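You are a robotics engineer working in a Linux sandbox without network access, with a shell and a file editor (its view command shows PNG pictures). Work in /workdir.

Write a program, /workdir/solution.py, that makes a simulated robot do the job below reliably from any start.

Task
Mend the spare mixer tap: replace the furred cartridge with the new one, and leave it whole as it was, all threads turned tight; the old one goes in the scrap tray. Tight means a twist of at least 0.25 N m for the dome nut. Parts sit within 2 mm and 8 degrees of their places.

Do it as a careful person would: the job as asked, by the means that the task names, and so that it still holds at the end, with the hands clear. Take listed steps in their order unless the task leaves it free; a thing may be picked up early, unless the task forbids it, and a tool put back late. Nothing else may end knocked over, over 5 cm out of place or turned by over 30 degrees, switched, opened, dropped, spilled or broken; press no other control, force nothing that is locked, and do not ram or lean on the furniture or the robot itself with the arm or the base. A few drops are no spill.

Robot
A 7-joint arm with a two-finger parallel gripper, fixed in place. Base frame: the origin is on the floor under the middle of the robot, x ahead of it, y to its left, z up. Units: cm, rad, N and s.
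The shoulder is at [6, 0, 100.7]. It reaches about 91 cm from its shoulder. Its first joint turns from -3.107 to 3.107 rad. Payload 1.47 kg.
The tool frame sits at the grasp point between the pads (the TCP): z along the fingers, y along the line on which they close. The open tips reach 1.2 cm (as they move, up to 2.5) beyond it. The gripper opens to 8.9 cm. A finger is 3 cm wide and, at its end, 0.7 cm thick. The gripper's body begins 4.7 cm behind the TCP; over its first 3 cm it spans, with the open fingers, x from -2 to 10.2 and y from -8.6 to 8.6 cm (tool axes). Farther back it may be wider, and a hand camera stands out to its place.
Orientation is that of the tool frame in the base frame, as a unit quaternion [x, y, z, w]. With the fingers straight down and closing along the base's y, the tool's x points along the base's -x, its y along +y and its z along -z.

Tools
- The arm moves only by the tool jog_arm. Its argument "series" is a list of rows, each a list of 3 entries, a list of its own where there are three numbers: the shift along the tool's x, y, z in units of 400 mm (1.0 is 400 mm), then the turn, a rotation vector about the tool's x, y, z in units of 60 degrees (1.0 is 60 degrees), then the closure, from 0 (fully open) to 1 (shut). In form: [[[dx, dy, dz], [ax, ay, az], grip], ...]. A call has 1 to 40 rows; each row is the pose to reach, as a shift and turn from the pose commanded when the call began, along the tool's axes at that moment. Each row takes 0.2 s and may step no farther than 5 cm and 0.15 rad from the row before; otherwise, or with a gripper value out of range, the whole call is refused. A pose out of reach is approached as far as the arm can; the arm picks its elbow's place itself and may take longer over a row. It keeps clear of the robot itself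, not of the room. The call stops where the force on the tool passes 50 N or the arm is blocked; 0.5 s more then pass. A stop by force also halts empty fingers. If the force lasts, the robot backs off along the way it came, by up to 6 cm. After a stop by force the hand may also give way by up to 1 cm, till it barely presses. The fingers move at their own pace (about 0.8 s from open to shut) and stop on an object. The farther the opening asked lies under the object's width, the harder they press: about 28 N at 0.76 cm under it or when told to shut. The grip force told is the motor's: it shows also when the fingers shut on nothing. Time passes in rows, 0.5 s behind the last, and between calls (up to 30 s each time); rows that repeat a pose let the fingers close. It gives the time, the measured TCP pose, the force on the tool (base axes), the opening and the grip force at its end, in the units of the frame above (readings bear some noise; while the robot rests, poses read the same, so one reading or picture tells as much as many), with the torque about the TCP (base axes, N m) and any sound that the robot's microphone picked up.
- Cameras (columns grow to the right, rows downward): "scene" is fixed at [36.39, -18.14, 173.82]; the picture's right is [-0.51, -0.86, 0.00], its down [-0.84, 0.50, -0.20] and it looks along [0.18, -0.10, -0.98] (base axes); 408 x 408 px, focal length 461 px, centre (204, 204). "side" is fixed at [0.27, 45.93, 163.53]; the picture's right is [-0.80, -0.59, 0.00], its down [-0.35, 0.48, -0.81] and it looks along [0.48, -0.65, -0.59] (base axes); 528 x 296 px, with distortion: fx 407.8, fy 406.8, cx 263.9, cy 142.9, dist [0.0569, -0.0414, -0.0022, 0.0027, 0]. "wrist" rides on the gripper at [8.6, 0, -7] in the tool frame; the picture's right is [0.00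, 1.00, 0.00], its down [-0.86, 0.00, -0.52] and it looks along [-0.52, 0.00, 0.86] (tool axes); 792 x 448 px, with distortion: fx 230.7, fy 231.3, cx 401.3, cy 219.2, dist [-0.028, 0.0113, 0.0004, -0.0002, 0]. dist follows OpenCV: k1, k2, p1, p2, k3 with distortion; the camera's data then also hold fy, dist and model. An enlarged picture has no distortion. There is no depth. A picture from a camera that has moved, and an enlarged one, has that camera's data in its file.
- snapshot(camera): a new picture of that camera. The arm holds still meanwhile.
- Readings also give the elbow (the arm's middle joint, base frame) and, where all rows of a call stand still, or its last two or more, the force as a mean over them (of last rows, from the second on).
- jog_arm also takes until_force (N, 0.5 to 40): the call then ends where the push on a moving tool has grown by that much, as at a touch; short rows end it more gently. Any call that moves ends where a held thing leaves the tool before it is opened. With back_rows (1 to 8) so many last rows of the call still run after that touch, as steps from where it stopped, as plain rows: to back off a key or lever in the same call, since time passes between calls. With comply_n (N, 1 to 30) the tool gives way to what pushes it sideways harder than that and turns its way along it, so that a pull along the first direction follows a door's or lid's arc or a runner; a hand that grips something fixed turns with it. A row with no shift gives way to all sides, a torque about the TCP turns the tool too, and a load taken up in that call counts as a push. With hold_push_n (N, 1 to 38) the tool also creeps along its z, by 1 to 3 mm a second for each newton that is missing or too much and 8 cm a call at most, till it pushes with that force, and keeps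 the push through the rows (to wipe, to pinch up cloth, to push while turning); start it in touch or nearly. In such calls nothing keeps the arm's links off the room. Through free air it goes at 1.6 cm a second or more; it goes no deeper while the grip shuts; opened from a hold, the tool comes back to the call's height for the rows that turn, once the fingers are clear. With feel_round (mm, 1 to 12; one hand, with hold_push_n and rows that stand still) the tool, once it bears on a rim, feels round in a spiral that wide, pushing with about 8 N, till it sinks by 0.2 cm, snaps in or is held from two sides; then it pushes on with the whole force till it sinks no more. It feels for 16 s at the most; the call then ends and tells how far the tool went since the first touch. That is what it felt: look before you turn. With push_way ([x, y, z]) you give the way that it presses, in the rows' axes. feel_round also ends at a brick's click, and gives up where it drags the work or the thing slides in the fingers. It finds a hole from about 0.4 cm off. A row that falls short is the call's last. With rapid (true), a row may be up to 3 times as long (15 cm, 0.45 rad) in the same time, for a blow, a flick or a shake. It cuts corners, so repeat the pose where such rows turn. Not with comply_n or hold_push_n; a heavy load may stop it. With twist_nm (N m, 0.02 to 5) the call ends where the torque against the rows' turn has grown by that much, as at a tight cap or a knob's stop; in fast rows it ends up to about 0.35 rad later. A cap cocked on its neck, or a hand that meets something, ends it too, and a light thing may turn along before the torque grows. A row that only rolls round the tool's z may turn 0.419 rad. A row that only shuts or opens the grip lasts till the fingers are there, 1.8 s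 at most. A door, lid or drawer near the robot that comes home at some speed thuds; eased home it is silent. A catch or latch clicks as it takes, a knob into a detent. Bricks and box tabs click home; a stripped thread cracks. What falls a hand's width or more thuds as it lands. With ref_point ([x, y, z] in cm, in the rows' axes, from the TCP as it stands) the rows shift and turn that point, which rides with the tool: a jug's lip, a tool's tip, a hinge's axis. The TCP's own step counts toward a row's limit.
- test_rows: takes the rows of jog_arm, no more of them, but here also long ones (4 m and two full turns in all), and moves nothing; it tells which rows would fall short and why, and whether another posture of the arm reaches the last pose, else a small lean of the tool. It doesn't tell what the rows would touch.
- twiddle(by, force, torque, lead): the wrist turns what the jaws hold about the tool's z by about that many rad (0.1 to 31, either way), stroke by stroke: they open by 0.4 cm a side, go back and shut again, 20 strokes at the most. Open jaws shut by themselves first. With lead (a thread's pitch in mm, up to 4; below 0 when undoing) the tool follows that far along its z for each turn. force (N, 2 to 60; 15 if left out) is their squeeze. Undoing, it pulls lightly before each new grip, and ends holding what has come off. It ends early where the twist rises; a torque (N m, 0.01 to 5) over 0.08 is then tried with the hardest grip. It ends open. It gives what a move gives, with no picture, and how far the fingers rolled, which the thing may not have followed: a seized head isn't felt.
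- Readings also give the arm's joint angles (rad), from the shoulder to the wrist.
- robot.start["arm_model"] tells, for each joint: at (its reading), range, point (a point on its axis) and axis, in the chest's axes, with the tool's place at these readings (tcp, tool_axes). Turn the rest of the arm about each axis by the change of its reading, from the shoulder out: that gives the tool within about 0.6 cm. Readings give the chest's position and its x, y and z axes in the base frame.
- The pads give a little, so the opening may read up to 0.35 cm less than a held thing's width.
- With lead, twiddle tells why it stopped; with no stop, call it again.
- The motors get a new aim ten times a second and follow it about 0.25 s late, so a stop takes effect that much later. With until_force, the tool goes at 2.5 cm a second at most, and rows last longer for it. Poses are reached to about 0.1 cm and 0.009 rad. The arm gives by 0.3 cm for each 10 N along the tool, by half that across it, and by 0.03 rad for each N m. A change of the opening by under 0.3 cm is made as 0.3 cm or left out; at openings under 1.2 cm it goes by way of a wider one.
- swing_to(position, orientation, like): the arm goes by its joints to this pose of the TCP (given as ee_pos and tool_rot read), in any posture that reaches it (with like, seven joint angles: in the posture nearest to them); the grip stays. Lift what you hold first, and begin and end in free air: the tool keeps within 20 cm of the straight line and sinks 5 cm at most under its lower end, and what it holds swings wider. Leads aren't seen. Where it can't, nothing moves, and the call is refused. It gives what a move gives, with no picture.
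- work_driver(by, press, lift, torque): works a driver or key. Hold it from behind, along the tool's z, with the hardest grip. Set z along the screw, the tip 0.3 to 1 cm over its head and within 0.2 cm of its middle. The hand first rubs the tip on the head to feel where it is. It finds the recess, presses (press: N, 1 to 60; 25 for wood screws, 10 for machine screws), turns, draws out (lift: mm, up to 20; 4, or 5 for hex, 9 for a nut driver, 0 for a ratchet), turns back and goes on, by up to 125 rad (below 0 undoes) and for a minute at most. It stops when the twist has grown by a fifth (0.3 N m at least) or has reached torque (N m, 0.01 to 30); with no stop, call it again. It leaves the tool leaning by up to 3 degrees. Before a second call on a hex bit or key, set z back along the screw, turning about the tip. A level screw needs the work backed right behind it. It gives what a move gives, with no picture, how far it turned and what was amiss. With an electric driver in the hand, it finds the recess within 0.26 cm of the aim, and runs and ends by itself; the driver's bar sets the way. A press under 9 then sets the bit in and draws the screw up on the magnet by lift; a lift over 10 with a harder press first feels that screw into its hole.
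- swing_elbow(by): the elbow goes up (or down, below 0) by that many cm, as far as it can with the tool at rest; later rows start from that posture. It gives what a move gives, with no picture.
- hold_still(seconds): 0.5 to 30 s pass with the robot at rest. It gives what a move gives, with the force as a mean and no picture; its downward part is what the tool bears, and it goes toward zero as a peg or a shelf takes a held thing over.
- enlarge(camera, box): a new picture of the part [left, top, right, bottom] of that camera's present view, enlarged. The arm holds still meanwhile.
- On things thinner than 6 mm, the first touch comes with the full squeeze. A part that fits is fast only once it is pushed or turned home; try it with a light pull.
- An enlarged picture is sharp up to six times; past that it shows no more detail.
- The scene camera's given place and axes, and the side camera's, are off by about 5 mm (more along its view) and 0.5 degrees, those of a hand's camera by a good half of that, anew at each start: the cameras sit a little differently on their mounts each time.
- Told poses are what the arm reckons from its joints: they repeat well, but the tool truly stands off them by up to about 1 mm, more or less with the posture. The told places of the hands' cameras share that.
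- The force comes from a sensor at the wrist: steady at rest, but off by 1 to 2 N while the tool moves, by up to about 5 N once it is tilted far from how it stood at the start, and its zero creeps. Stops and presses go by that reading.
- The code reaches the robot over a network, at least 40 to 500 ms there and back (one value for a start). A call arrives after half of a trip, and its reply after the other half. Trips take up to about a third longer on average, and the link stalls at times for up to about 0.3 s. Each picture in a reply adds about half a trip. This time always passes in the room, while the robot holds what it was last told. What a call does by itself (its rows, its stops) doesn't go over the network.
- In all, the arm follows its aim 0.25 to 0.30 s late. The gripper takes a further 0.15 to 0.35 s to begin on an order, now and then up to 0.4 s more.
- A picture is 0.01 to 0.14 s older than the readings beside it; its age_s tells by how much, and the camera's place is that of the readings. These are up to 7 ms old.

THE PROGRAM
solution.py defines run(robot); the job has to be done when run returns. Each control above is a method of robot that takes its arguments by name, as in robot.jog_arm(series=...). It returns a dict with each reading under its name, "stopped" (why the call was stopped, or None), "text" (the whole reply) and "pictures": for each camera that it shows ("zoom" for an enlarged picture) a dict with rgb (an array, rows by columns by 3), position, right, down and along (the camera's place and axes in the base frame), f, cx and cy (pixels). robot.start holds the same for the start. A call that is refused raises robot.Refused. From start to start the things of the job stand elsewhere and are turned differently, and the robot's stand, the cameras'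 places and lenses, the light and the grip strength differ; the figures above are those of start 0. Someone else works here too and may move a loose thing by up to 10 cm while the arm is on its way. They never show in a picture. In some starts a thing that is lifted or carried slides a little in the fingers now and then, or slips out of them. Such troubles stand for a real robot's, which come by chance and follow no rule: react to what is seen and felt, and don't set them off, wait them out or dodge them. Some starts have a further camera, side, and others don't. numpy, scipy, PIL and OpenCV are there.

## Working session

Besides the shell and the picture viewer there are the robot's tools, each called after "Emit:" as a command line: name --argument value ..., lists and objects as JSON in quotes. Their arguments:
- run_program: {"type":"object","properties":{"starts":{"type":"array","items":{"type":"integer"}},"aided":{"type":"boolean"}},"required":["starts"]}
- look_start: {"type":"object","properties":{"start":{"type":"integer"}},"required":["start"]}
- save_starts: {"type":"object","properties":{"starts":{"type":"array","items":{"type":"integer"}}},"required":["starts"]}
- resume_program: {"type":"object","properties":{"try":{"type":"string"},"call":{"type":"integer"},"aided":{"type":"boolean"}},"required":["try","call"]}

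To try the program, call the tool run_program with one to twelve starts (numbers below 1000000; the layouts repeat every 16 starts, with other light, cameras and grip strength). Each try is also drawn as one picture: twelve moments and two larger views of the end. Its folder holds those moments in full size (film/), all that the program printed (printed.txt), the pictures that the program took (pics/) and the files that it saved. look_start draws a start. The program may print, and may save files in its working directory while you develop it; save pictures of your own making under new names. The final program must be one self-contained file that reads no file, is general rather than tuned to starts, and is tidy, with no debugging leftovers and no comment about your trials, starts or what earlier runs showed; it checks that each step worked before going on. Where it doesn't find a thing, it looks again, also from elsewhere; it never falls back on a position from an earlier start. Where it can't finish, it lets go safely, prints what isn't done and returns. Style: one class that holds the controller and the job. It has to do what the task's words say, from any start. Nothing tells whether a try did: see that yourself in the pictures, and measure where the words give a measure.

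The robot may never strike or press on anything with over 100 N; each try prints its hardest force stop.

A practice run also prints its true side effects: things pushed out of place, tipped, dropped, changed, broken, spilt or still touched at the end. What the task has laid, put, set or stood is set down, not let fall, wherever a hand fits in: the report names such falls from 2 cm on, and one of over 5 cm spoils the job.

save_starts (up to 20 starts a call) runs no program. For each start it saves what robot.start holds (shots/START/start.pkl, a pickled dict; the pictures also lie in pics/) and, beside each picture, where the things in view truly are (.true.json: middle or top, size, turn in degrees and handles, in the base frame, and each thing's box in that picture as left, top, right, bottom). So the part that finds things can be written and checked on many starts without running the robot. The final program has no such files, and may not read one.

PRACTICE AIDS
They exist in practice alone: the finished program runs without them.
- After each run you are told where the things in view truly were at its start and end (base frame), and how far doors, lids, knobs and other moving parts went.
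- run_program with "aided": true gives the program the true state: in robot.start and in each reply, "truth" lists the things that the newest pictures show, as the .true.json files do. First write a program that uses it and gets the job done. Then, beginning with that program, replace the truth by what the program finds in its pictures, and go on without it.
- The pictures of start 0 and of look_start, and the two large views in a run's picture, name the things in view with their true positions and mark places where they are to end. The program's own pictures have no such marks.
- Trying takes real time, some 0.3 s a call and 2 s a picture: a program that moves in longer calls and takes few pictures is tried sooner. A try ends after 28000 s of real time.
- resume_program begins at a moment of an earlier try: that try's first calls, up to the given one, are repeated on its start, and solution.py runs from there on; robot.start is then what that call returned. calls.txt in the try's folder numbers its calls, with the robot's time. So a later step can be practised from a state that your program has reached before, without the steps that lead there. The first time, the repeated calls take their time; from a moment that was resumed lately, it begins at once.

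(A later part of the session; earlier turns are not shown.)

```bash
cd /workdir && sed -n 1,420p solution.py
```

```text
"""Replace the cartridge of a mixer tap.

The lever is pulled off, the dome nut unscrewed and the furred cartridge put in
the scrap tray; then the new cartridge, the nut and the lever go on in turn.
Parts are located by fitting their edges in the wrist camera's pictures, and
every step is checked by sight or by touch. Units: cm, rad, N and N m.
"""

import functools
import itertools

import cv2
import numpy as np
from scipy.optimize import least_squares
from scipy.spatial import ConvexHull
from scipy.spatial.transform import Rotation

PI = np.pi
UP = np.array([0.0, 0.0, 1.0])
SIDES = (-1, 1)


# Poses, as 4 x 4 matrices

def pose(point=(0, 0, 0), turn=(0, 0, 0)):
    matrix = np.eye(4)
    matrix[:3, :3] = cv2.Rodrigues(np.array(turn, float))[0]
    matrix[:3, 3] = point
    return matrix


def apply(matrix, points):
    return np.asarray(points, float) @ matrix[:3, :3].T + matrix[:3, 3]


def inverse(matrix):
    return np.linalg.inv(matrix)


def turn_of(matrix):
    return Rotation.from_matrix(matrix[:3, :3]).as_rotvec()


def yaw_of(matrix):
    """Turn about the vertical; for the hand, the way that its camera faces."""
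    return np.arctan2(-matrix[0, 1], matrix[1, 1])


def tilt_of(place):
    return np.arccos(np.clip(place[2, 2], -1, 1))


def spun(matrix, angle, shift=(0, 0, 0)):
    """The pose turned about the vertical through its origin, and shifted."""
    result = pose(turn=angle * UP) @ matrix
    result[:3, 3] = matrix[:3, 3] + shift
    return result


def raised(matrix, height):
    return spun(matrix, 0, height * UP)


def levelled(place):
    """The pose set upright, if it all but is."""
    return pose(place[:3, 3], yaw_of(place) * UP) if tilt_of(place) < 0.07 else place


def pointing_down(point, heading):
    return pose(point, heading * UP) @ pose(turn=(0, PI, 0))


def between(start, end, turn, step, swing):
    """Poses on the straight way from start to end, turning by that much about the vertical."""
    lean = turn_of(inverse(spun(start, turn)) @ end)
    shift = end[:3, 3] - start[:3, 3]
    if np.hypot(*shift[:2]) > 0.3 or np.linalg.norm(lean) > 0.02 or end[2, 2] > -0.9998:
        swing = min(swing, 0.14)
    count = int(max(np.linalg.norm(shift) / step, (abs(turn) + np.linalg.norm(lean)) / swing)) + 1
    return [spun(start, turn * t, shift * t) @ pose(turn=lean * t) for t in np.arange(1, count + 1) / count]


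def wrapped(angle):
    return (angle + PI) % (2 * PI) - PI


def grid(*axes):
    return np.array(list(itertools.product(*axes)), float)


def span(half, step):
    return np.arange(-round(half / step), round(half / step) + 1) * step


# Solids

def lathe(*profile):
    """Solid of revolution about z; its (r, z) outline runs counter-clockwise."""
    return {"profile": np.array(profile, float)}


def block(corners):
    """Convex solid with these corners."""
    corners = np.array(corners, float)
    faces = np.unique(ConvexHull(corners).equations.round(6), axis=0)
    on = np.abs(corners @ faces[:, :3].T + faces[:, 3]) < 1e-4
    bent = faces[:, :3] @ faces[:, :3].T < 0.98
    edges = [(corners[i], corners[j]) for i, j in itertools.combinations(range(len(corners)), 2)
             if bent[np.ix_(on[i] & on[j], on[i] & on[j])].any()]
    return {"faces": faces, "edges": np.array(edges), "skin": np.vstack([corners, along_edges(edges, 1.0)[0]])}


def box(xs, ys, zs):
    return block(grid(xs, ys, zs))


def post(radius, low, high):
    return block([(radius * np.cos(a), radius * np.sin(a), z) for a in np.arange(12) * PI / 6 for z in (low, high)])


def lifted(solids, height):
    """The solids moved along z."""
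    moves = {"profile": lambda v: v + (0, height), "edges": lambda v: v + height * UP,
             "skin": lambda v: v + height * UP,
             "faces": lambda v: v - np.outer(v[:, 2], (0, 0, 0, height)),
             "circles": lambda v: v + (0, 0, height, 0)}
    return [{key: moves[key](value) for key, value in solid.items()} for solid in solids]


def along_edges(edges, gap):
    """Evenly spread points on straight edges, and the edges' directions there."""
    points, ways = [np.zeros((0, 3))], [np.zeros((0, 3))]
    for a, b in edges:
        length = np.linalg.norm(b - a)
        count = max(1, int(length / gap))
        points.append(a + (np.arange(count)[:, None] + 0.5) / count * (b - a))
        ways.append(np.tile((b - a) / length, (count, 1)))
    return np.vstack(points), np.vstack(ways)


def outline(solids, eye, gap):
    """Points and directions of all edges of the solids, with their contours as seen from eye."""
    edges, circles = [], []
    for solid in solids:
        edges += list(solid.get("edges", []))
        circles += list(solid.get("circles", []))
        profile = solid.get("profile", np.zeros((0, 2)))
        for (r0, z0), (r1, z1) in zip(profile, np.roll(profile, -1, 0)):
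            if r0 > 0:
                circles.append((0, 0, z0, r0))
            if r0 > 0 and z1 > z0:
                cosine = (r0 + (r1 - r0) / (z1 - z0) * (eye[2] - z0)) / max(np.hypot(*eye[:2]), 1e-6)
                for side in SIDES if abs(cosine) < 1 else ():
                    angle = np.arctan2(eye[1], eye[0]) + side * np.arccos(cosine)
                    out = np.array([np.cos(angle), np.sin(angle), 0])
                    edges.append((r0 * out + z0 * UP, r1 * out + z1 * UP))
    pieces = [along_edges(edges, gap)]
    for *centre, radius in circles:
        angles = np.linspace(0, 2 * PI, max(8, int(2 * PI * radius / gap)), endpoint=False)
        out = np.stack([np.cos(angles), np.sin(angles), 0 * angles], 1)
        pieces.append((centre + radius * out, np.cross(UP, out)))
    return np.vstack([p for p, _ in pieces]), np.vstack([w for _, w in pieces])


def hidden(solids, points, eye):
    """Which points the solids hide from eye."""
    rays = eye - points
    lengths = np.linalg.norm(rays, axis=1, keepdims=True)
    rays = rays / lengths
    result = np.zeros(len(points), bool)
    for solid in solids:
        if "faces" in solid:
            normals, offsets = solid["faces"][:, :3], solid["faces"][:, 3]
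            rate = rays @ normals.T
            rate[np.abs(rate) < 1e-9] = 1e-9
            cross = -(points @ normals.T + offsets + 0.012) / rate
            result |= np.where(rate < 0, cross, 0).max(1).clip(0) < np.where(rate > 0, cross, lengths).min(1)
        elif "profile" in solid:
            way = points[:, None] + rays[:, None] * np.geomspace(0.04, 12, 40)[:, None]
            r, z = np.hypot(way[..., 0], way[..., 1]) + 0.015, way[..., 2]
            within = np.zeros(r.shape, bool)
            for (r0, z0), (r1, z1) in zip(solid["profile"], np.roll(solid["profile"], -1, 0)):
                if z0 != z1:
                    within ^= ((z0 > z) != (z1 > z)) & (r < r0 + (r1 - r0) * (z - z0) / (z1 - z0))
            result |= within.any(1)
    return result


def skin(things):
    """Points all over things, which are given as (convex solids, pose)."""
    return np.vstack([apply(place, solid["skin"]) for solids, place in things for solid in solids])


def distance(points, things):
    """About the least distance from the points to the things; below zero inside them."""
    least = np.inf
    for solids, place in things:
        local = apply(inverse(place), points).T
        for solid in solids:
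            least = min(least, (solid["faces"][:, :3] @ local + solid["faces"][:, 3:]).max(0).min())
    return least


def clearance(things, others):
    return min(distance(skin(things), others), distance(skin(others), things))


def lowest(solids, place):
    return skin([(solids, place)])[:, 2].min()


def tip_reach(opening):
    """How far the finger tips stand beyond the TCP at this opening."""
    return np.sqrt(5.5 ** 2 - (opening / 2 - 0.9) ** 2) - 3.0


@functools.lru_cache(maxsize=None)
def hand_solids(opening):
    """Two fingers, two knuckles, the body and the camera, in the tool frame."""
    half, tip = opening / 2, tip_reach(opening)
    fingers = [((0, 0), (0.8, 0), (1.6, 2.5), (1.6, 5.5), (0, 5.5)), ((0, 4), (2.6, 4), (4.2, 7), (4.2, 10), (0, 10))]
    return [block([(x, side * (half + out), tip - back) for x in (-1.55, 1.55) for out, back in section])
            for section in fingers for side in SIDES] + [
        box((-2.4, 2.4), (-5.5, 5.5), (-8, -4.7)), box((-3.8, 3.8), (-5.5, 5.5), (-14, -8)),
        box((-6, -3), (-2.5, 2.5), (-13, -7.3)), box((-5, 5), (-5, 5), (-30, -14)),
        box((3.5, 11), (-2.5, 2.5), (-13, -4.7))]


def clears_table(tool, width):
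    """Whether the hand stays over the level z = 0 while it closes on that width."""
    return all(lowest(hand[:2], tool) > 0.12 and lowest(hand[2:], tool) > 0.8
               for hand in (hand_solids(round(width + extra, 1)) for extra in (0, 1.2)))


# The things of the job. Each frame sits at the middle of the foot, with z up. The
# spout and the lever's handle point along x, the cartridge's lug and its slot along -y.

LUG = block([(side * half, y, z) for side in SIDES for y in (-1.72, -2.06)
             for half, z in ((0.16, 2.0), (0.28, 2.2), (0.28, 2.8))])
STEM = block([(i * half, j * half, z) for i in SIDES for j in SIDES
              for half, z in ((0.45, 4.8), (0.45, 6.6), (0.33, 6.8))])
CARTRIDGE = [lathe((0, 0), (1.6, 0), (1.75, 0.15), (1.75, 4), (1.25, 4), (1.25, 4.8), (0, 4.8)), STEM, LUG]
NUT = [lathe((2.3, 0), (2.8, 0), (2.8, 2.3), (2.66, 3.1), (2.1, 3.5), (1.34, 3.5), (1.34, 2.63), (2.3, 2.63))]
HANDLE = block([(x, side * 0.8, z) for side in SIDES for x, z in ((1.5, 1.2), (1.5, 2.45), (9.6, 3), (9.6, 3.6))])
HUB_TOP = 2.7
DOTS = np.array([(0, -0.39, 2.75), (0, 0.39, 2.75)])
LEVER = [lathe((0, 0), (2.2, 0), (2.2, 2.28), (1.91, HUB_TOP), (0, HUB_TOP)), HANDLE,
         {"circles": np.c_[DOTS, (0.3, 0.3)]}]
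BOARD = box((-6.5, 6.5), (-5.5, 5.5), (0, 1.5))
SPOUT = [block(grid((2.5,), (-1.1, 1.1), (4.4, 6.8)).tolist() + grid((15.5,), (-1.1, 1.1), (9.7, 12)).tolist()),
         box((15, 20.3), (-1.3, 1.3), (5.8, 12))]
COLLAR_TOP = 11.75
BODY = [BOARD, post(3.0, 0, 10.3), post(2.2, 0, COLLAR_TOP)] + SPOUT
TRAY = [box((side * 5.7, side * 6), (-4.8, 4.8), (0, 2.5)) for side in SIDES] + [
    box((-6, 6), (side * 4.5, side * 4.8), (0, 2.5)) for side in SIDES]
TRAY_FLOOR = 0.4
CARD_LEAN = pose(turn=(-PI / 6, 0, 0))
CARD = [block(np.vstack([apply(CARD_LEAN, grid((-21.3, 21.3), (0,), (0, 30.6))), grid((-21.3, 21.3), (18,), (0,))]))]
CARD_PRINT = [{"edges": apply(CARD_LEAN, [((-20.2, 0, z), (20.2, 0, z)) for z in (0.2, 14.2, 27.5, 30.6)]
                              + [((x, 0, 0.8), (x, 0, 27.5)) for x in (-21.2, -6.7, 6.7, 21.2)])}]

# What is known of each part:
#   edges, shape: its model, and the same without what tells its turn about z from afar
#   bulk: convex solids round it, the first being what the fingers close on
#   round, middle: whether it may be gripped from any side, and a point near its middle
#   width, grip: its width, and the TCP's height over its foot, when it is held upright from above
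#   holds: other ways to grip it: the line that the fingers close on, a point on it, the width
#   rests: the ways in the part that may point up when it lies on the table
#   stages: those that it is turned to on its way back to upright, the best first
#   seat, play, over: its foot's height over the table in the tap, and how much higher it
#       sits there before it is made fast, and when it is just clear of the tap
CARTRIDGE_DATA = {
    "edges": CARTRIDGE, "shape": [CARTRIDGE[0], lathe((0, 4.8), (0.52, 4.8), (0.52, 6.75), (0, 6.75))],
    "bulk": [post(2.0, 0, 4.8), post(0.7, 4.8, 6.8)], "round": True, "middle": (0, 0, 3.0),
    "width": 3.5, "grip": 5.5,
    "holds": [((0, 1, 0), (0, 0, z), 3.5) for z in (2.6, 1.2, 3.8, 0.0)] + [((0, 0, 1), (0, 0, 3.4), 6.8)],
    "rests": [(0, 0, 1), (1, 0, 0)], "stages": [[(0, 0, 1)]], "seat": 9.0, "play": 0.0, "over": 4.2}
PARTS = {
    "old cartridge": CARTRIDGE_DATA,
    "new cartridge": CARTRIDGE_DATA,
    "nut": {
        "edges": NUT, "shape": NUT, "bulk": [post(2.9, 0, 3.5)], "round": True, "middle": (0, 0, 1.75),
        "width": 5.65, "grip": 2.7,
        "holds": [((0, 1, 0), (0, 0, z), 5.65) for z in (1.3, 2.1)] + [((0, 0, 1), (0, 0, 1.75), 3.5)],
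        "rests": [(0, 0, 1), (1, 0, 0), (0, 0, -1)], "stages": [[(0, 0, 1)], [(1, 0, 0), (-1, 0, 0)]],
        "seat": 10.38, "play": 0.45, "over": 6.3},
    "lever": {
        "edges": LEVER, "shape": LEVER, "bulk": [post(2.25, 0, HUB_TOP), HANDLE], "round": False,
        "middle": (2.0, 0, 1.5), "width": 4.4, "grip": 2.65,
        "holds": [hold for side in SIDES for hold in (
            ((0, side, 0), (0, 0, 1.2), 4.4), ((0, side, 0), (0, 0, 2.0), 4.4), ((side, 0, 0), (0, 0, 0.3), 4.4),
            ((0, 0, side), (0, 0, 1.35), HUB_TOP), ((0, side, 0), (4.6, 0, 2.4), 1.6))],
        "rests": [(0, 0, 1), (-0.147, 0.989, 0), (-0.147, -0.989, 0), (0.078, 0, -0.997)],
        "stages": [[(0, 0, 1)], [(0, 0.64, 0.77), (0, -0.64, 0.77)], [(-0.147, 0.989, 0), (-0.147, -0.989, 0)]],
        "seat": 14.1, "play": 0.15, "over": 2.9},
}
for data in PARTS.values():
    data["rim"] = outline(data["shape"], UP, 0.2)[0]
LEAD = 0.15 / (2 * PI)      # the nut's travel for each radian
TIGHT = 0.4                 # twist that the nut is turned to
HARDEST = 43                # push or pull on the lever
CRUISE = 26.0               # height of the TCP over the table for the empty hand's long ways
FULL_OPENING = 8.9
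GIVE = 0.03                 # of the arm, for each newton
ROLL_LIMITS = (0.5, 2 * PI - 0.5)   # of the hand's heading, counted from the way that the arm reaches
STROKE = ROLL_LIMITS[1] - ROLL_LIMITS[0]
LIKELY = 0.3                # agreement with the pictures that shows a model to be where it is expected
SURE = 0.42                 # and that shows it anywhere
MAP_HALF = 45               # how far the table is mapped round the tap


def resting(name, up):
    """The pose of a part on the level z = 0, its middle over the origin, with that way in it pointing up."""
    axis = np.cross(up, UP) + (0, 1e-9, 0)
    place = pose(turn=axis / np.linalg.norm(axis) * np.arccos(up[2] / np.linalg.norm(up)))
    heights = apply(place, PARTS[name]["rim"])[:, 2]
    place[:3, 3] = -np.array([*apply(place, PARTS[name]["middle"])[:2], heights.min()])
    return place


# Pictures

def as_view(picture):
    """A picture with its camera, its tints against white, and a soft copy for finding edges."""
    camera = np.eye(4)
    camera[:3] = np.stack([picture["right"], picture["down"], picture["along"], picture["position"]], 1)
    rgb = picture["rgb"].astype(np.float32) + 6
    some = rgb[::4, ::4].reshape(-1, 3)
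    low, high = np.percentile(some.sum(1), [70, 95])
    white = np.median(some[(some.sum(1) >= low) & (some.sum(1) <= high)], 0)
    logs = np.log(cv2.GaussianBlur(rgb, (0, 0), 0.8) / white)
    return {"told": camera, "camera": camera, "covers": [], "fields": {},
            "focal": np.array([picture["f"], picture.get("fy", picture["f"])]),
            "centre": np.array([picture["cx"], picture["cy"]]) - 0.5,
            "dist": np.array(picture.get("dist", np.zeros(5)), float),
            "size": np.array(rgb.shape[1::-1]), "soft": cv2.GaussianBlur(16 * np.sqrt(rgb), (0, 0), 1.0),
            "red": logs[..., 0] - logs[..., 1], "blue": logs[..., 2] - logs[..., 1], "light": np.exp(logs[..., 1])}


def eye_of(view):
    return view["camera"][:3, 3]


def project(view, points, camera=None):
    """Pixels of points; far off the picture for what is behind the camera."""
    local = apply(inverse(view["camera"] if camera is None else camera), points)
    x, y = np.moveaxis(np.clip(local[..., :2] / np.maximum(local[..., 2:], 1e-3), -2.5, 2.5), -1, 0)
    k1, k2, p1, p2, k3 = view["dist"][:5]
    rr = x * x + y * y
    gain = 1 + rr * (k1 + rr * (k2 + rr * k3))
    bent = np.stack([x * gain + 2 * p1 * x * y + p2 * (rr + 2 * x * x),
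                     y * gain + 2 * p2 * x * y + p1 * (rr + 2 * y * y)], -1)
    return np.where(local[..., 2:] > 0.5, bent * view["focal"] + view["centre"], -1e4)


def on_level(view, pixels, z):
    """The points at height z that show at these pixels."""
    matrix = np.diag([*view["focal"], 1.0])
    matrix[:2, 2] = view["centre"]
    flat = cv2.undistortPoints(np.array(pixels, float).reshape(-1, 1, 2), matrix, view["dist"]).reshape(-1, 2)
    rays = np.c_[flat, np.ones(len(flat))] @ view["camera"][:3, :3].T
    return eye_of(view) + rays * ((z - eye_of(view)[2]) / np.minimum(rays[:, 2:], -1e-3))


def scale_at(view, point):
    """Pixels to the centimetre."""
    return view["focal"][0] / max(apply(inverse(view["camera"]), point)[2], 3.0)


def in_sight(view, points):
    pixels = project(view, points)
    seen = ((pixels > 3) & (pixels < view["size"] - 4)).all(-1)
    for solids, place in view["covers"]:
        seen &= ~hidden(solids, apply(inverse(place), points), apply(inverse(place), eye_of(view)))
    return seen


def sample(image, pixels):
    flat = pixels.reshape(len(pixels), -1, 2).astype(np.float32)
    values = cv2.remap(image, flat[..., 0], flat[..., 1], cv2.INTER_LINEAR, borderMode=cv2.BORDER_REPLICATE)
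    return values.reshape(pixels.shape[:-1] + image.shape[2:])


def uncovered(view, things):
    """A picture that is 1 where the things do not show, with some margin round them."""
    mask = np.ones(view["size"][::-1], np.uint8)
    for solids, place in things:
        for solid in solids:
            pixels = project(view, apply(place, solid["skin"])).round().astype(np.int32)
            if (pixels > -5000).any():
                cv2.fillConvexPoly(mask, cv2.convexHull(pixels[pixels[:, 0] > -5000]), 0)
    return cv2.erode(mask, np.ones((17, 17), np.uint8))


def sharpness(view):
    """A picture of the sharp edges, which leaves out shadows and grain."""
    bend = np.abs(cv2.Laplacian(cv2.GaussianBlur(view["soft"].mean(-1), (0, 0), 0.8), cv2.CV_32F))
    return np.clip(bend - max(0.5, 4 * np.median(bend)), 0, 1.5)


def blobs(view, colour, least, bridge=1):
    """Pixels of the patches of a colour, largest first; gaps up to bridge pixels are spanned."""
    red, blue = view["red"], view["blue"]
    mask = {"wood": (red > 0.09) & (red < 0.4) & (blue < -0.14) & (blue > -0.55) & (view["light"] > 0.22),
            "red": (red > 0.45) & (blue > -0.3),
            "blue": (blue - red > 0.42) & (red < -0.08) & (blue > 0.2)}[colour].astype(np.uint8)
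    mask = cv2.morphologyEx(mask, cv2.MORPH_OPEN, np.ones((3, 3), np.uint8))
    labels = cv2.connectedComponents(cv2.dilate(mask, np.ones((bridge, bridge), np.uint8)))[1] * mask
    counts = np.bincount(labels.ravel())[1:]
    return [np.argwhere(labels == i + 1)[:, ::-1].astype(float) for i in np.argsort(-counts)[:12] if counts[i] >= least]


def rectangle(points):
    """Middle, long side, short side and direction of the smallest rectangle round level points."""
    middle, sides, degrees = cv2.minAreaRect(points[:, :2].astype(np.float32))
    return (np.array([*middle, points[0, 2]]), max(sides), min(sides),
            np.radians(degrees + (90 if sides[1] > sides[0] else 0)))


def find_board(view):
```

Emit:
run_program --starts '[26024,27065,28106,29147,30188,31229,32270,33311,34352,35393,36434,37475]'

```text
start 26024: the program ran to its end; ended at 484 s after 255 calls; force stops 0; side effects: none; picture: runs/024_start26024/film.png
truly, at the start (base frame, cm): new cartridge middle [60.7, -9.4, 77.4], turned 98.0 degrees; dome nut middle [63.5, -23.5, 86.1], turned -90.0 degrees; tap lever middle [63.5, -27.2, 89.9], turned -90.0 degrees; mixer scrap top [53.5, -45.5, 74.4], turned -90.0 degrees
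truly, at the end (base frame, cm): new cartridge middle [63.3, -23.5, 86.4], turned -90.0 degrees; dome nut middle [63.5, -23.5, 86.1], turned 25.0 degrees; tap lever middle [63.5, -27.2, 89.9], turned -90.0 degrees; furred cartridge middle [53.5, -45.5, 77.8], turned -30.0 degrees; mixer scrap top [53.5, -45.5, 74.4], turned -90.0 degrees; leaflet middle [81.3, -37.5, 87.3], turned -96.0 degrees; scrap tray middle [53.5, -45.5, 75.2], turned -90.0 degrees
truly, parts that move: green gift box right inner wall turns from 90 (shut) to 0 (open) degrees: 0 at the start, 0 to 0 on the way, 0 at the end
The nut takes a twist of 0.58 N m.
The tap is mended.

start 27065: the program ran to its end; ended at 611 s after 305 calls; force stops 0; side effects: none; picture: runs/024_start27065/film.png
truly, at the start (base frame, cm): new cartridge middle [52.6, -6.0, 77.4], turned 112.0 degrees; dome nut middle [63.5, -13.5, 86.1], turned -90.0 degrees; tap lever middle [63.5, -17.2, 89.9], turned -90.0 degrees; mixer scrap top [53.5, -35.5, 74.4], turned -90.0 degrees
truly, at the end (base frame, cm): new cartridge middle [63.3, -13.5, 86.4], turned -89.0 degrees; dome nut middle [63.5, -13.5, 86.1], turned 32.0 degrees; tap lever middle [63.5, -17.2, 89.9], turned -90.0 degrees; furred cartridge middle [53.3, -35.6, 77.8], turned -30.0 degrees; mixer scrap top [53.5, -35.5, 74.4], turned -90.0 degrees; scrap tray middle [53.5, -35.5, 75.2], turned -90.0 degrees; leaflet middle [94.9, -7.6, 87.3], turned -100.0 degrees
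truly, parts that move: green gift box right inner wall turns from 90 (shut) to 0 (open) degrees: 0 at the start, 0 to 0 on the way, 0 at the end
The nut takes a twist of 0.72 N m.
Trouble: the lever slipped out of the fingers.
The tap is mended.

start 28106: the program ran to its end; ended at 494 s after 261 calls; force stops 0; side effects: none; picture: runs/024_start28106/film.png
truly, at the start (base frame, cm): new cartridge middle [60.3, -2.9, 77.4], turned 57.0 degrees; dome nut middle [58.5, -18.5, 86.1], turned -90.0 degrees; tap lever middle [58.5, -22.2, 89.9], turned -90.0 degrees; mixer scrap top [48.5, -40.5, 74.4], turned -90.0 degrees
truly, at the end (base frame, cm): new cartridge middle [58.3, -18.5, 86.4], turned -89.0 degrees; dome nut middle [58.5, -18.5, 86.1], turned 46.0 degrees; tap lever middle [58.5, -22.2, 89.9], turned -90.0 degrees; mixer scrap top [48.5, -40.5, 74.4], turned -90.0 degrees; leaflet middle [85.3, -12.2, 87.3], turned -105.0 degrees; scrap tray middle [48.5, -40.5, 75.2], turned -90.0 degrees
truly, parts that move: green gift box right inner wall turns from 90 (shut) to 0 (open) degrees: 0 at the start, 0 to 0 on the way, 0 at the end
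The nut takes a twist of 0.41 N m.
The tap is mended.

start 29147: the program ran to its end; ended at 500 s after 263 calls; force stops 0; side effects: none; picture: runs/024_start29147/film.png
truly, at the start (base frame, cm): new cartridge middle [49.2, -6.0, 77.4], turned -55.0 degrees; dome nut middle [58.5, -13.5, 86.1], turned -90.0 degrees; tap lever middle [58.5, -17.2, 89.9], turned -90.0 degrees; mixer scrap top [48.5, -35.5, 74.4], turned -90.0 degrees
truly, at the end (base frame, cm): new cartridge middle [58.4, -13.5, 86.4], turned -90.0 degrees; dome nut middle [58.5, -13.5, 86.1], turned 24.0 degrees; tap lever middle [58.5, -17.2, 89.9], turned -90.0 degrees; furred cartridge middle [48.5, -35.7, 77.8], turned -30.0 degrees; mixer scrap top [48.5, -35.5, 74.4], turned -90.0 degrees; leaflet middle [85.0, -6.8, 87.3], turned -96.0 degrees; scrap tray middle [48.5, -35.5, 75.2], turned -90.0 degrees
The nut takes a twist of 0.51 N m.
The tap is mended.

start 30188: the program ran to its end; ended at 667 s after 359 calls; force stops 0; side effects: none; picture: runs/024_start30188/film.png
truly, at the start (base frame, cm): new cartridge middle [60.9, -10.7, 77.4], turned 61.0 degrees; dome nut middle [68.5, -23.5, 86.1], turned -90.0 degrees; tap lever middle [68.5, -27.2, 89.9], turned -90.0 degrees; mixer scrap top [58.5, -45.5, 74.4], turned -90.0 degrees
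truly, at the end (base frame, cm): new cartridge middle [68.3, -23.5, 86.4], turned -90.0 degrees; dome nut middle [68.5, -23.5, 86.1], turned 40.0 degrees; tap lever middle [68.5, -27.2, 89.9], turned -91.0 degrees; furred cartridge middle [58.5, -45.7, 77.8], turned -30.0 degrees; mixer scrap top [58.5, -45.5, 74.4], turned -90.0 degrees; scrap tray middle [58.5, -45.5, 75.2], turned -90.0 degrees; leaflet middle [98.5, -37.8, 87.3], turned -111.0 degrees
truly, parts that move: green gift box right inner wall turns from 90 (shut) to 0 (open) degrees: 0 at the start, 0 to 0 on the way, 0 at the end; green gift box right wall top turns from 90 (shut) to 0 (open) degrees: 0 at the start, 0 to 0 on the way, 0 at the end
Trouble: the new cartridge does not stand where it was seen.
Trouble: the nut slipped out of the fingers.
The nut takes a twist of 0.46 N m.
The tap is mended.

start 31229: the program ran to its end; ended at 608 s after 289 calls; force stops 0; side effects: none; picture: runs/024_start31229/film.png
truly, at the start (base frame, cm): new cartridge middle [64.9, -1.4, 77.4], turned 9.0 degrees; dome nut middle [63.5, -13.5, 86.1], turned -90.0 degrees; tap lever middle [63.5, -17.2, 89.9], turned -90.0 degrees; mixer scrap top [53.5, -35.5, 74.4], turned -90.0 degrees
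truly, at the end (base frame, cm): new cartridge middle [63.4, -13.5, 86.4], turned -91.0 degrees; dome nut middle [63.5, -13.5, 86.1], turned 32.0 degrees; tap lever middle [63.5, -17.2, 89.9], turned -90.0 degrees; furred cartridge middle [53.5, -35.7, 77.8], turned -30.0 degrees; mixer scrap top [53.5, -35.5, 74.4], turned -90.0 degrees; leaflet middle [89.8, -3.8, 87.3], turned -76.0 degrees; scrap tray middle [53.5, -35.5, 75.2], turned -90.0 degrees
Trouble: the nut is not where it was.
The nut takes a twist of 0.43 N m.
The tap is mended.

start 32270: the program ran to its end; ended at 515 s after 278 calls; force stops 0; side effects: none; picture: runs/024_start32270/film.png
truly, at the start (base frame, cm): new cartridge middle [60.5, 3.9, 77.4], turned -39.0 degrees; dome nut middle [63.5, -13.5, 86.1], turned -90.0 degrees; tap lever middle [63.5, -17.2, 89.9], turned -90.0 degrees; mixer scrap top [53.5, -35.5, 74.4], turned -90.0 degrees
truly, at the end (base frame, cm): new cartridge middle [63.3, -13.5, 86.4], turned -90.0 degrees; dome nut middle [63.5, -13.5, 86.1], turned 41.0 degrees; tap lever middle [63.5, -17.2, 89.9], turned -90.0 degrees; furred cartridge middle [53.6, -35.6, 77.8], turned -29.0 degrees; mixer scrap top [53.5, -35.5, 74.4], turned -90.0 degrees; leaflet middle [91.5, -24.3, 87.3], turned -85.0 degrees; scrap tray middle [53.5, -35.5, 75.2], turned -90.0 degrees
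truly, parts that move: green gift box right inner wall turns from 90 (shut) to 0 (open) degrees: 0 at the start, 0 to 0 on the way, 0 at the end; green gift box right wall top turns from 90 (shut) to 0 (open) degrees: 0 at the start, 0 to 0 on the way, 0 at the end
Trouble: the new cartridge does not stand where it was seen.
The nut takes a twist of 0.62 N m.
The tap is mended.

start 33311: the program ran to its end; ended at 728 s after 349 calls; force stops 0; side effects: none; picture: runs/024_start33311/film.png
truly, at the start (base frame, cm): new cartridge middle [77.4, -5.7, 77.4], turned 161.0 degrees; dome nut middle [68.5, -13.5, 86.1], turned -90.0 degrees; tap lever middle [68.5, -17.2, 89.9], turned -90.0 degrees; mixer scrap top [58.5, -35.5, 74.4], turned -90.0 degrees
truly, at the end (base frame, cm): new cartridge middle [68.4, -13.5, 86.4], turned -91.0 degrees; dome nut middle [68.5, -13.5, 86.1], turned 33.0 degrees; tap lever middle [68.5, -17.2, 89.9], turned -90.0 degrees; furred cartridge middle [58.4, -35.7, 77.8], turned -30.0 degrees; mixer scrap top [58.5, -35.5, 74.4], turned -90.0 degrees; scrap tray middle [58.5, -35.5, 75.2], turned -90.0 degrees; leaflet middle [100.2, -19.3, 87.3], turned -102.0 degrees
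truly, parts that move: green gift box right inner wall turns from 90 (shut) to 0 (open) degrees: 0 at the start, 0 to 0 on the way, 0 at the end
Trouble: the nut is not where it was.
The nut takes a twist of 0.61 N m.
The tap is mended.

start 34352: the program ran to its end; ended at 568 s after 270 calls; force stops 0; side effects: none; picture: runs/024_start34352/film.png
truly, at the start (base frame, cm): new cartridge middle [52.5, -14.9, 77.4], turned 164.0 degrees; dome nut middle [68.5, -23.5, 86.1], turned -90.0 degrees; tap lever middle [68.5, -27.2, 89.9], turned -90.0 degrees; mixer scrap top [58.5, -45.5, 74.4], turned -90.0 degrees
truly, at the end (base frame, cm): new cartridge middle [68.4, -23.5, 86.4], turned -90.0 degrees; dome nut middle [68.5, -23.5, 86.1], turned 3.0 degrees; tap lever middle [68.5, -27.2, 89.9], turned -90.0 degrees; furred cartridge middle [58.4, -45.5, 77.8], turned -30.0 degrees; mixer scrap top [58.5, -45.5, 74.4], turned -90.0 degrees; leaflet middle [87.3, -29.3, 87.3], turned -94.0 degrees; scrap tray middle [58.5, -45.5, 75.2], turned -90.0 degrees
truly, parts that move: green gift box right inner wall turns from 90 (shut) to 0 (open) degrees: 0 at the start, 0 to 0 on the way, 0 at the end
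The nut takes a twist of 0.75 N m.
The tap is mended.

start 35393: the program ran to its end; ended at 483 s after 253 calls; force stops 0; side effects: none; picture: runs/024_start35393/film.png
truly, at the start (base frame, cm): new cartridge middle [66.4, -23.4, 77.4], turned -30.0 degrees; dome nut middle [58.5, -28.5, 86.1], turned -90.0 degrees; tap lever middle [58.5, -32.2, 89.9], turned -90.0 degrees; mixer scrap top [48.5, -50.5, 74.4], turned -90.0 degrees; candle tin middle [59.5, 19.5, 75.1], turned -90.0 degrees; green gift box right inner wall middle [55.0, 29.0, 74.1], turned to 0.0 degrees (shut 90.0, open 0.0)
truly, at the end (base frame, cm): new cartridge middle [58.3, -28.5, 86.4], turned -90.0 degrees; dome nut middle [58.5, -28.5, 86.1], turned -49.0 degrees; tap lever middle [58.5, -32.2, 89.9], turned -90.0 degrees; furred cartridge middle [48.5, -50.6, 77.8], turned -29.0 degrees; mixer scrap top [48.5, -50.5, 74.4], turned -90.0 degrees; leaflet middle [86.3, -38.7, 87.3], turned -99.0 degrees; scrap tray middle [48.5, -50.5, 75.2], turned -90.0 degrees
truly, parts that move: green gift box right inner wall turns from 90 (shut) to 0 (open) degrees: 0 at the start, 0 to 0 on the way, 0 at the end
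The nut takes a twist of 0.55 N m.
The tap is mended.

start 36434: the program ran to its end; ended at 554 s after 267 calls; force stops 0; side effects: none; picture: runs/024_start36434/film.png
truly, at the start (base frame, cm): new cartridge middle [55.0, 34.4, 77.4], turned -158.0 degrees; dome nut middle [43.8, 38.9, 86.1], turned -45.0 degrees; tap lever middle [46.5, 36.3, 89.9], turned -45.0 degrees; mixer scrap top [52.3, 16.3, 74.4], turned -45.0 degrees; scrap tray middle [52.3, 16.3, 75.2], turned -45.0 degrees; leaflet middle [69.2, 51.9, 87.3], turned -29.0 degrees
truly, at the end (base frame, cm): new cartridge middle [43.7, 38.8, 86.4], turned -45.0 degrees; dome nut middle [43.8, 38.9, 86.1], turned 84.0 degrees; tap lever middle [46.5, 36.3, 89.9], turned -45.0 degrees; furred cartridge middle [52.2, 16.1, 77.8], turned 15.0 degrees; mixer scrap top [52.3, 16.3, 74.4], turned -45.0 degrees; leaflet middle [69.2, 51.9, 87.3], turned -29.0 degrees; scrap tray middle [52.3, 16.3, 75.2], turned -45.0 degrees
truly, parts that move: green gift box right inner wall turns from 90 (shut) to 0 (open) degrees: 0 at the start, 0 to 0 on the way, 0 at the end
The nut takes a twist of 0.52 N m.
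The tap is mended.

start 37475: the program ran to its end; ended at 614 s after 296 calls; force stops 0; side effects: none; picture: runs/024_start37475/film.png
truly, at the start (base frame, cm): new cartridge middle [62.6, -14.8, 77.4], turned -161.0 degrees; dome nut middle [63.5, -23.5, 86.1], turned -90.0 degrees; tap lever middle [63.5, -27.2, 89.9], turned -90.0 degrees; mixer scrap top [53.5, -45.5, 74.4], turned -90.0 degrees
truly, at the end (base frame, cm): new cartridge middle [63.3, -23.5, 86.4], turned -90.0 degrees; dome nut middle [63.5, -23.5, 86.1], turned 5.0 degrees; tap lever middle [63.5, -27.2, 89.9], turned -90.0 degrees; furred cartridge middle [53.4, -45.5, 77.8], turned -120.0 degrees; mixer scrap top [53.5, -45.5, 74.4], turned -90.0 degrees; leaflet middle [88.4, -28.6, 87.3], turned -70.0 degrees; scrap tray middle [53.5, -45.5, 75.2], turned -90.0 degrees
truly, parts that move: green gift box right inner wall turns from 90 (shut) to 0 (open) degrees: 0 at the start, 0 to 0 on the way, 0 at the end; green gift box right wall top turns from 90 (shut) to 0 (open) degrees: 0 at the start, 0 to 0 on the way, 0 at the end
Trouble: the nut slipped out of the fingers.
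The nut takes a twist of 0.66 N m.
The tap is mended.
```

View /workdir/runs/024_start28106/film.png

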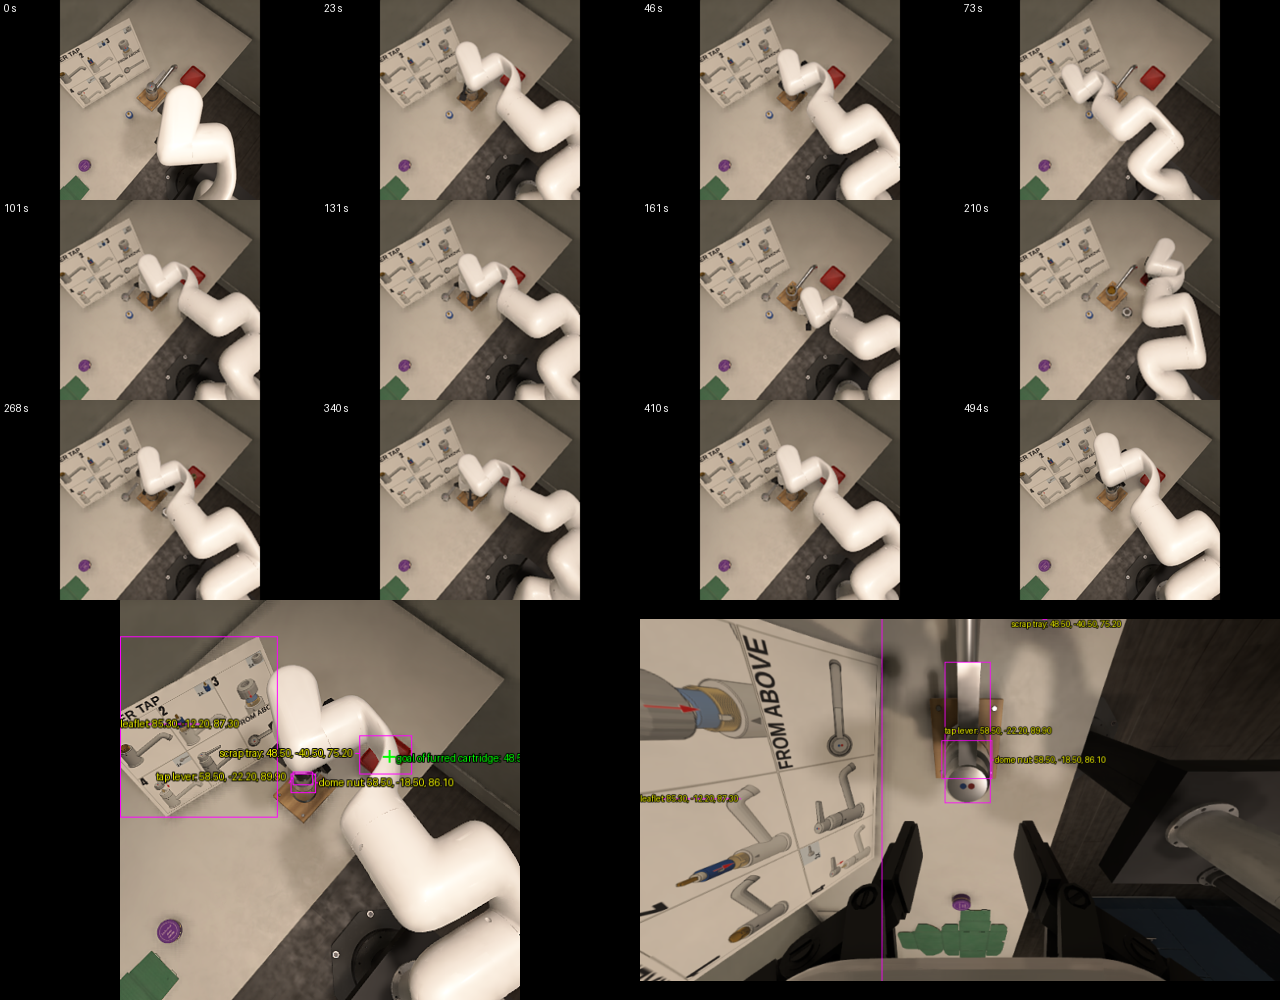

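```bash
cd /workdir; ls runs/024_start28106 runs/024_start28106/film; ls runs/024_start28106/pics | tail -5; for d in runs/024_*; do echo "== $d"; cat $d/printed.txt | head -12; done
```

```text
runs/024_start28106:
calls.txt
film
film.png
pics
printed.txt
solution.py

runs/024_start28106/film:
00_0s.png
01_23s.png
02_46s.png
03_73s.png
04_101s.png
05_131s.png
06_161s.png
07_210s.png
08_268s.png
09_340s.png
10_410s.png
11_494s.png
269_zoom.png
270_zoom.json
270_zoom.png
299_zoom.json
299_zoom.png
== runs/024_start26024
The nut takes a twist of 0.58 N m.
The tap is mended.
== runs/024_start27065
The nut takes a twist of 0.72 N m.
Trouble: the lever slipped out of the fingers.
The tap is mended.
== runs/024_start28106
The nut takes a twist of 0.41 N m.
The tap is mended.
== runs/024_start29147
The nut takes a twist of 0.51 N m.
The tap is mended.
== runs/024_start30188
Trouble: the new cartridge does not stand where it was seen.
Trouble: the nut slipped out of the fingers.
The nut takes a twist of 0.46 N m.
The tap is mended.
== runs/024_start31229
Trouble: the nut is not where it was.
The nut takes a twist of 0.43 N m.
The tap is mended.
== runs/024_start32270
Trouble: the new cartridge does not stand where it was seen.
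The nut takes a twist of 0.62 N m.
The tap is mended.
== runs/024_start33311
Trouble: the nut is not where it was.
The nut takes a twist of 0.61 N m.
The tap is mended.
== runs/024_start34352
The nut takes a twist of 0.75 N m.
The tap is mended.
== runs/024_start35393
The nut takes a twist of 0.55 N m.
The tap is mended.
== runs/024_start36434
The nut takes a twist of 0.52 N m.
The tap is mended.
== runs/024_start37475
Trouble: the nut slipped out of the fingers.
The nut takes a twist of 0.66 N m.
The tap is mended.
```

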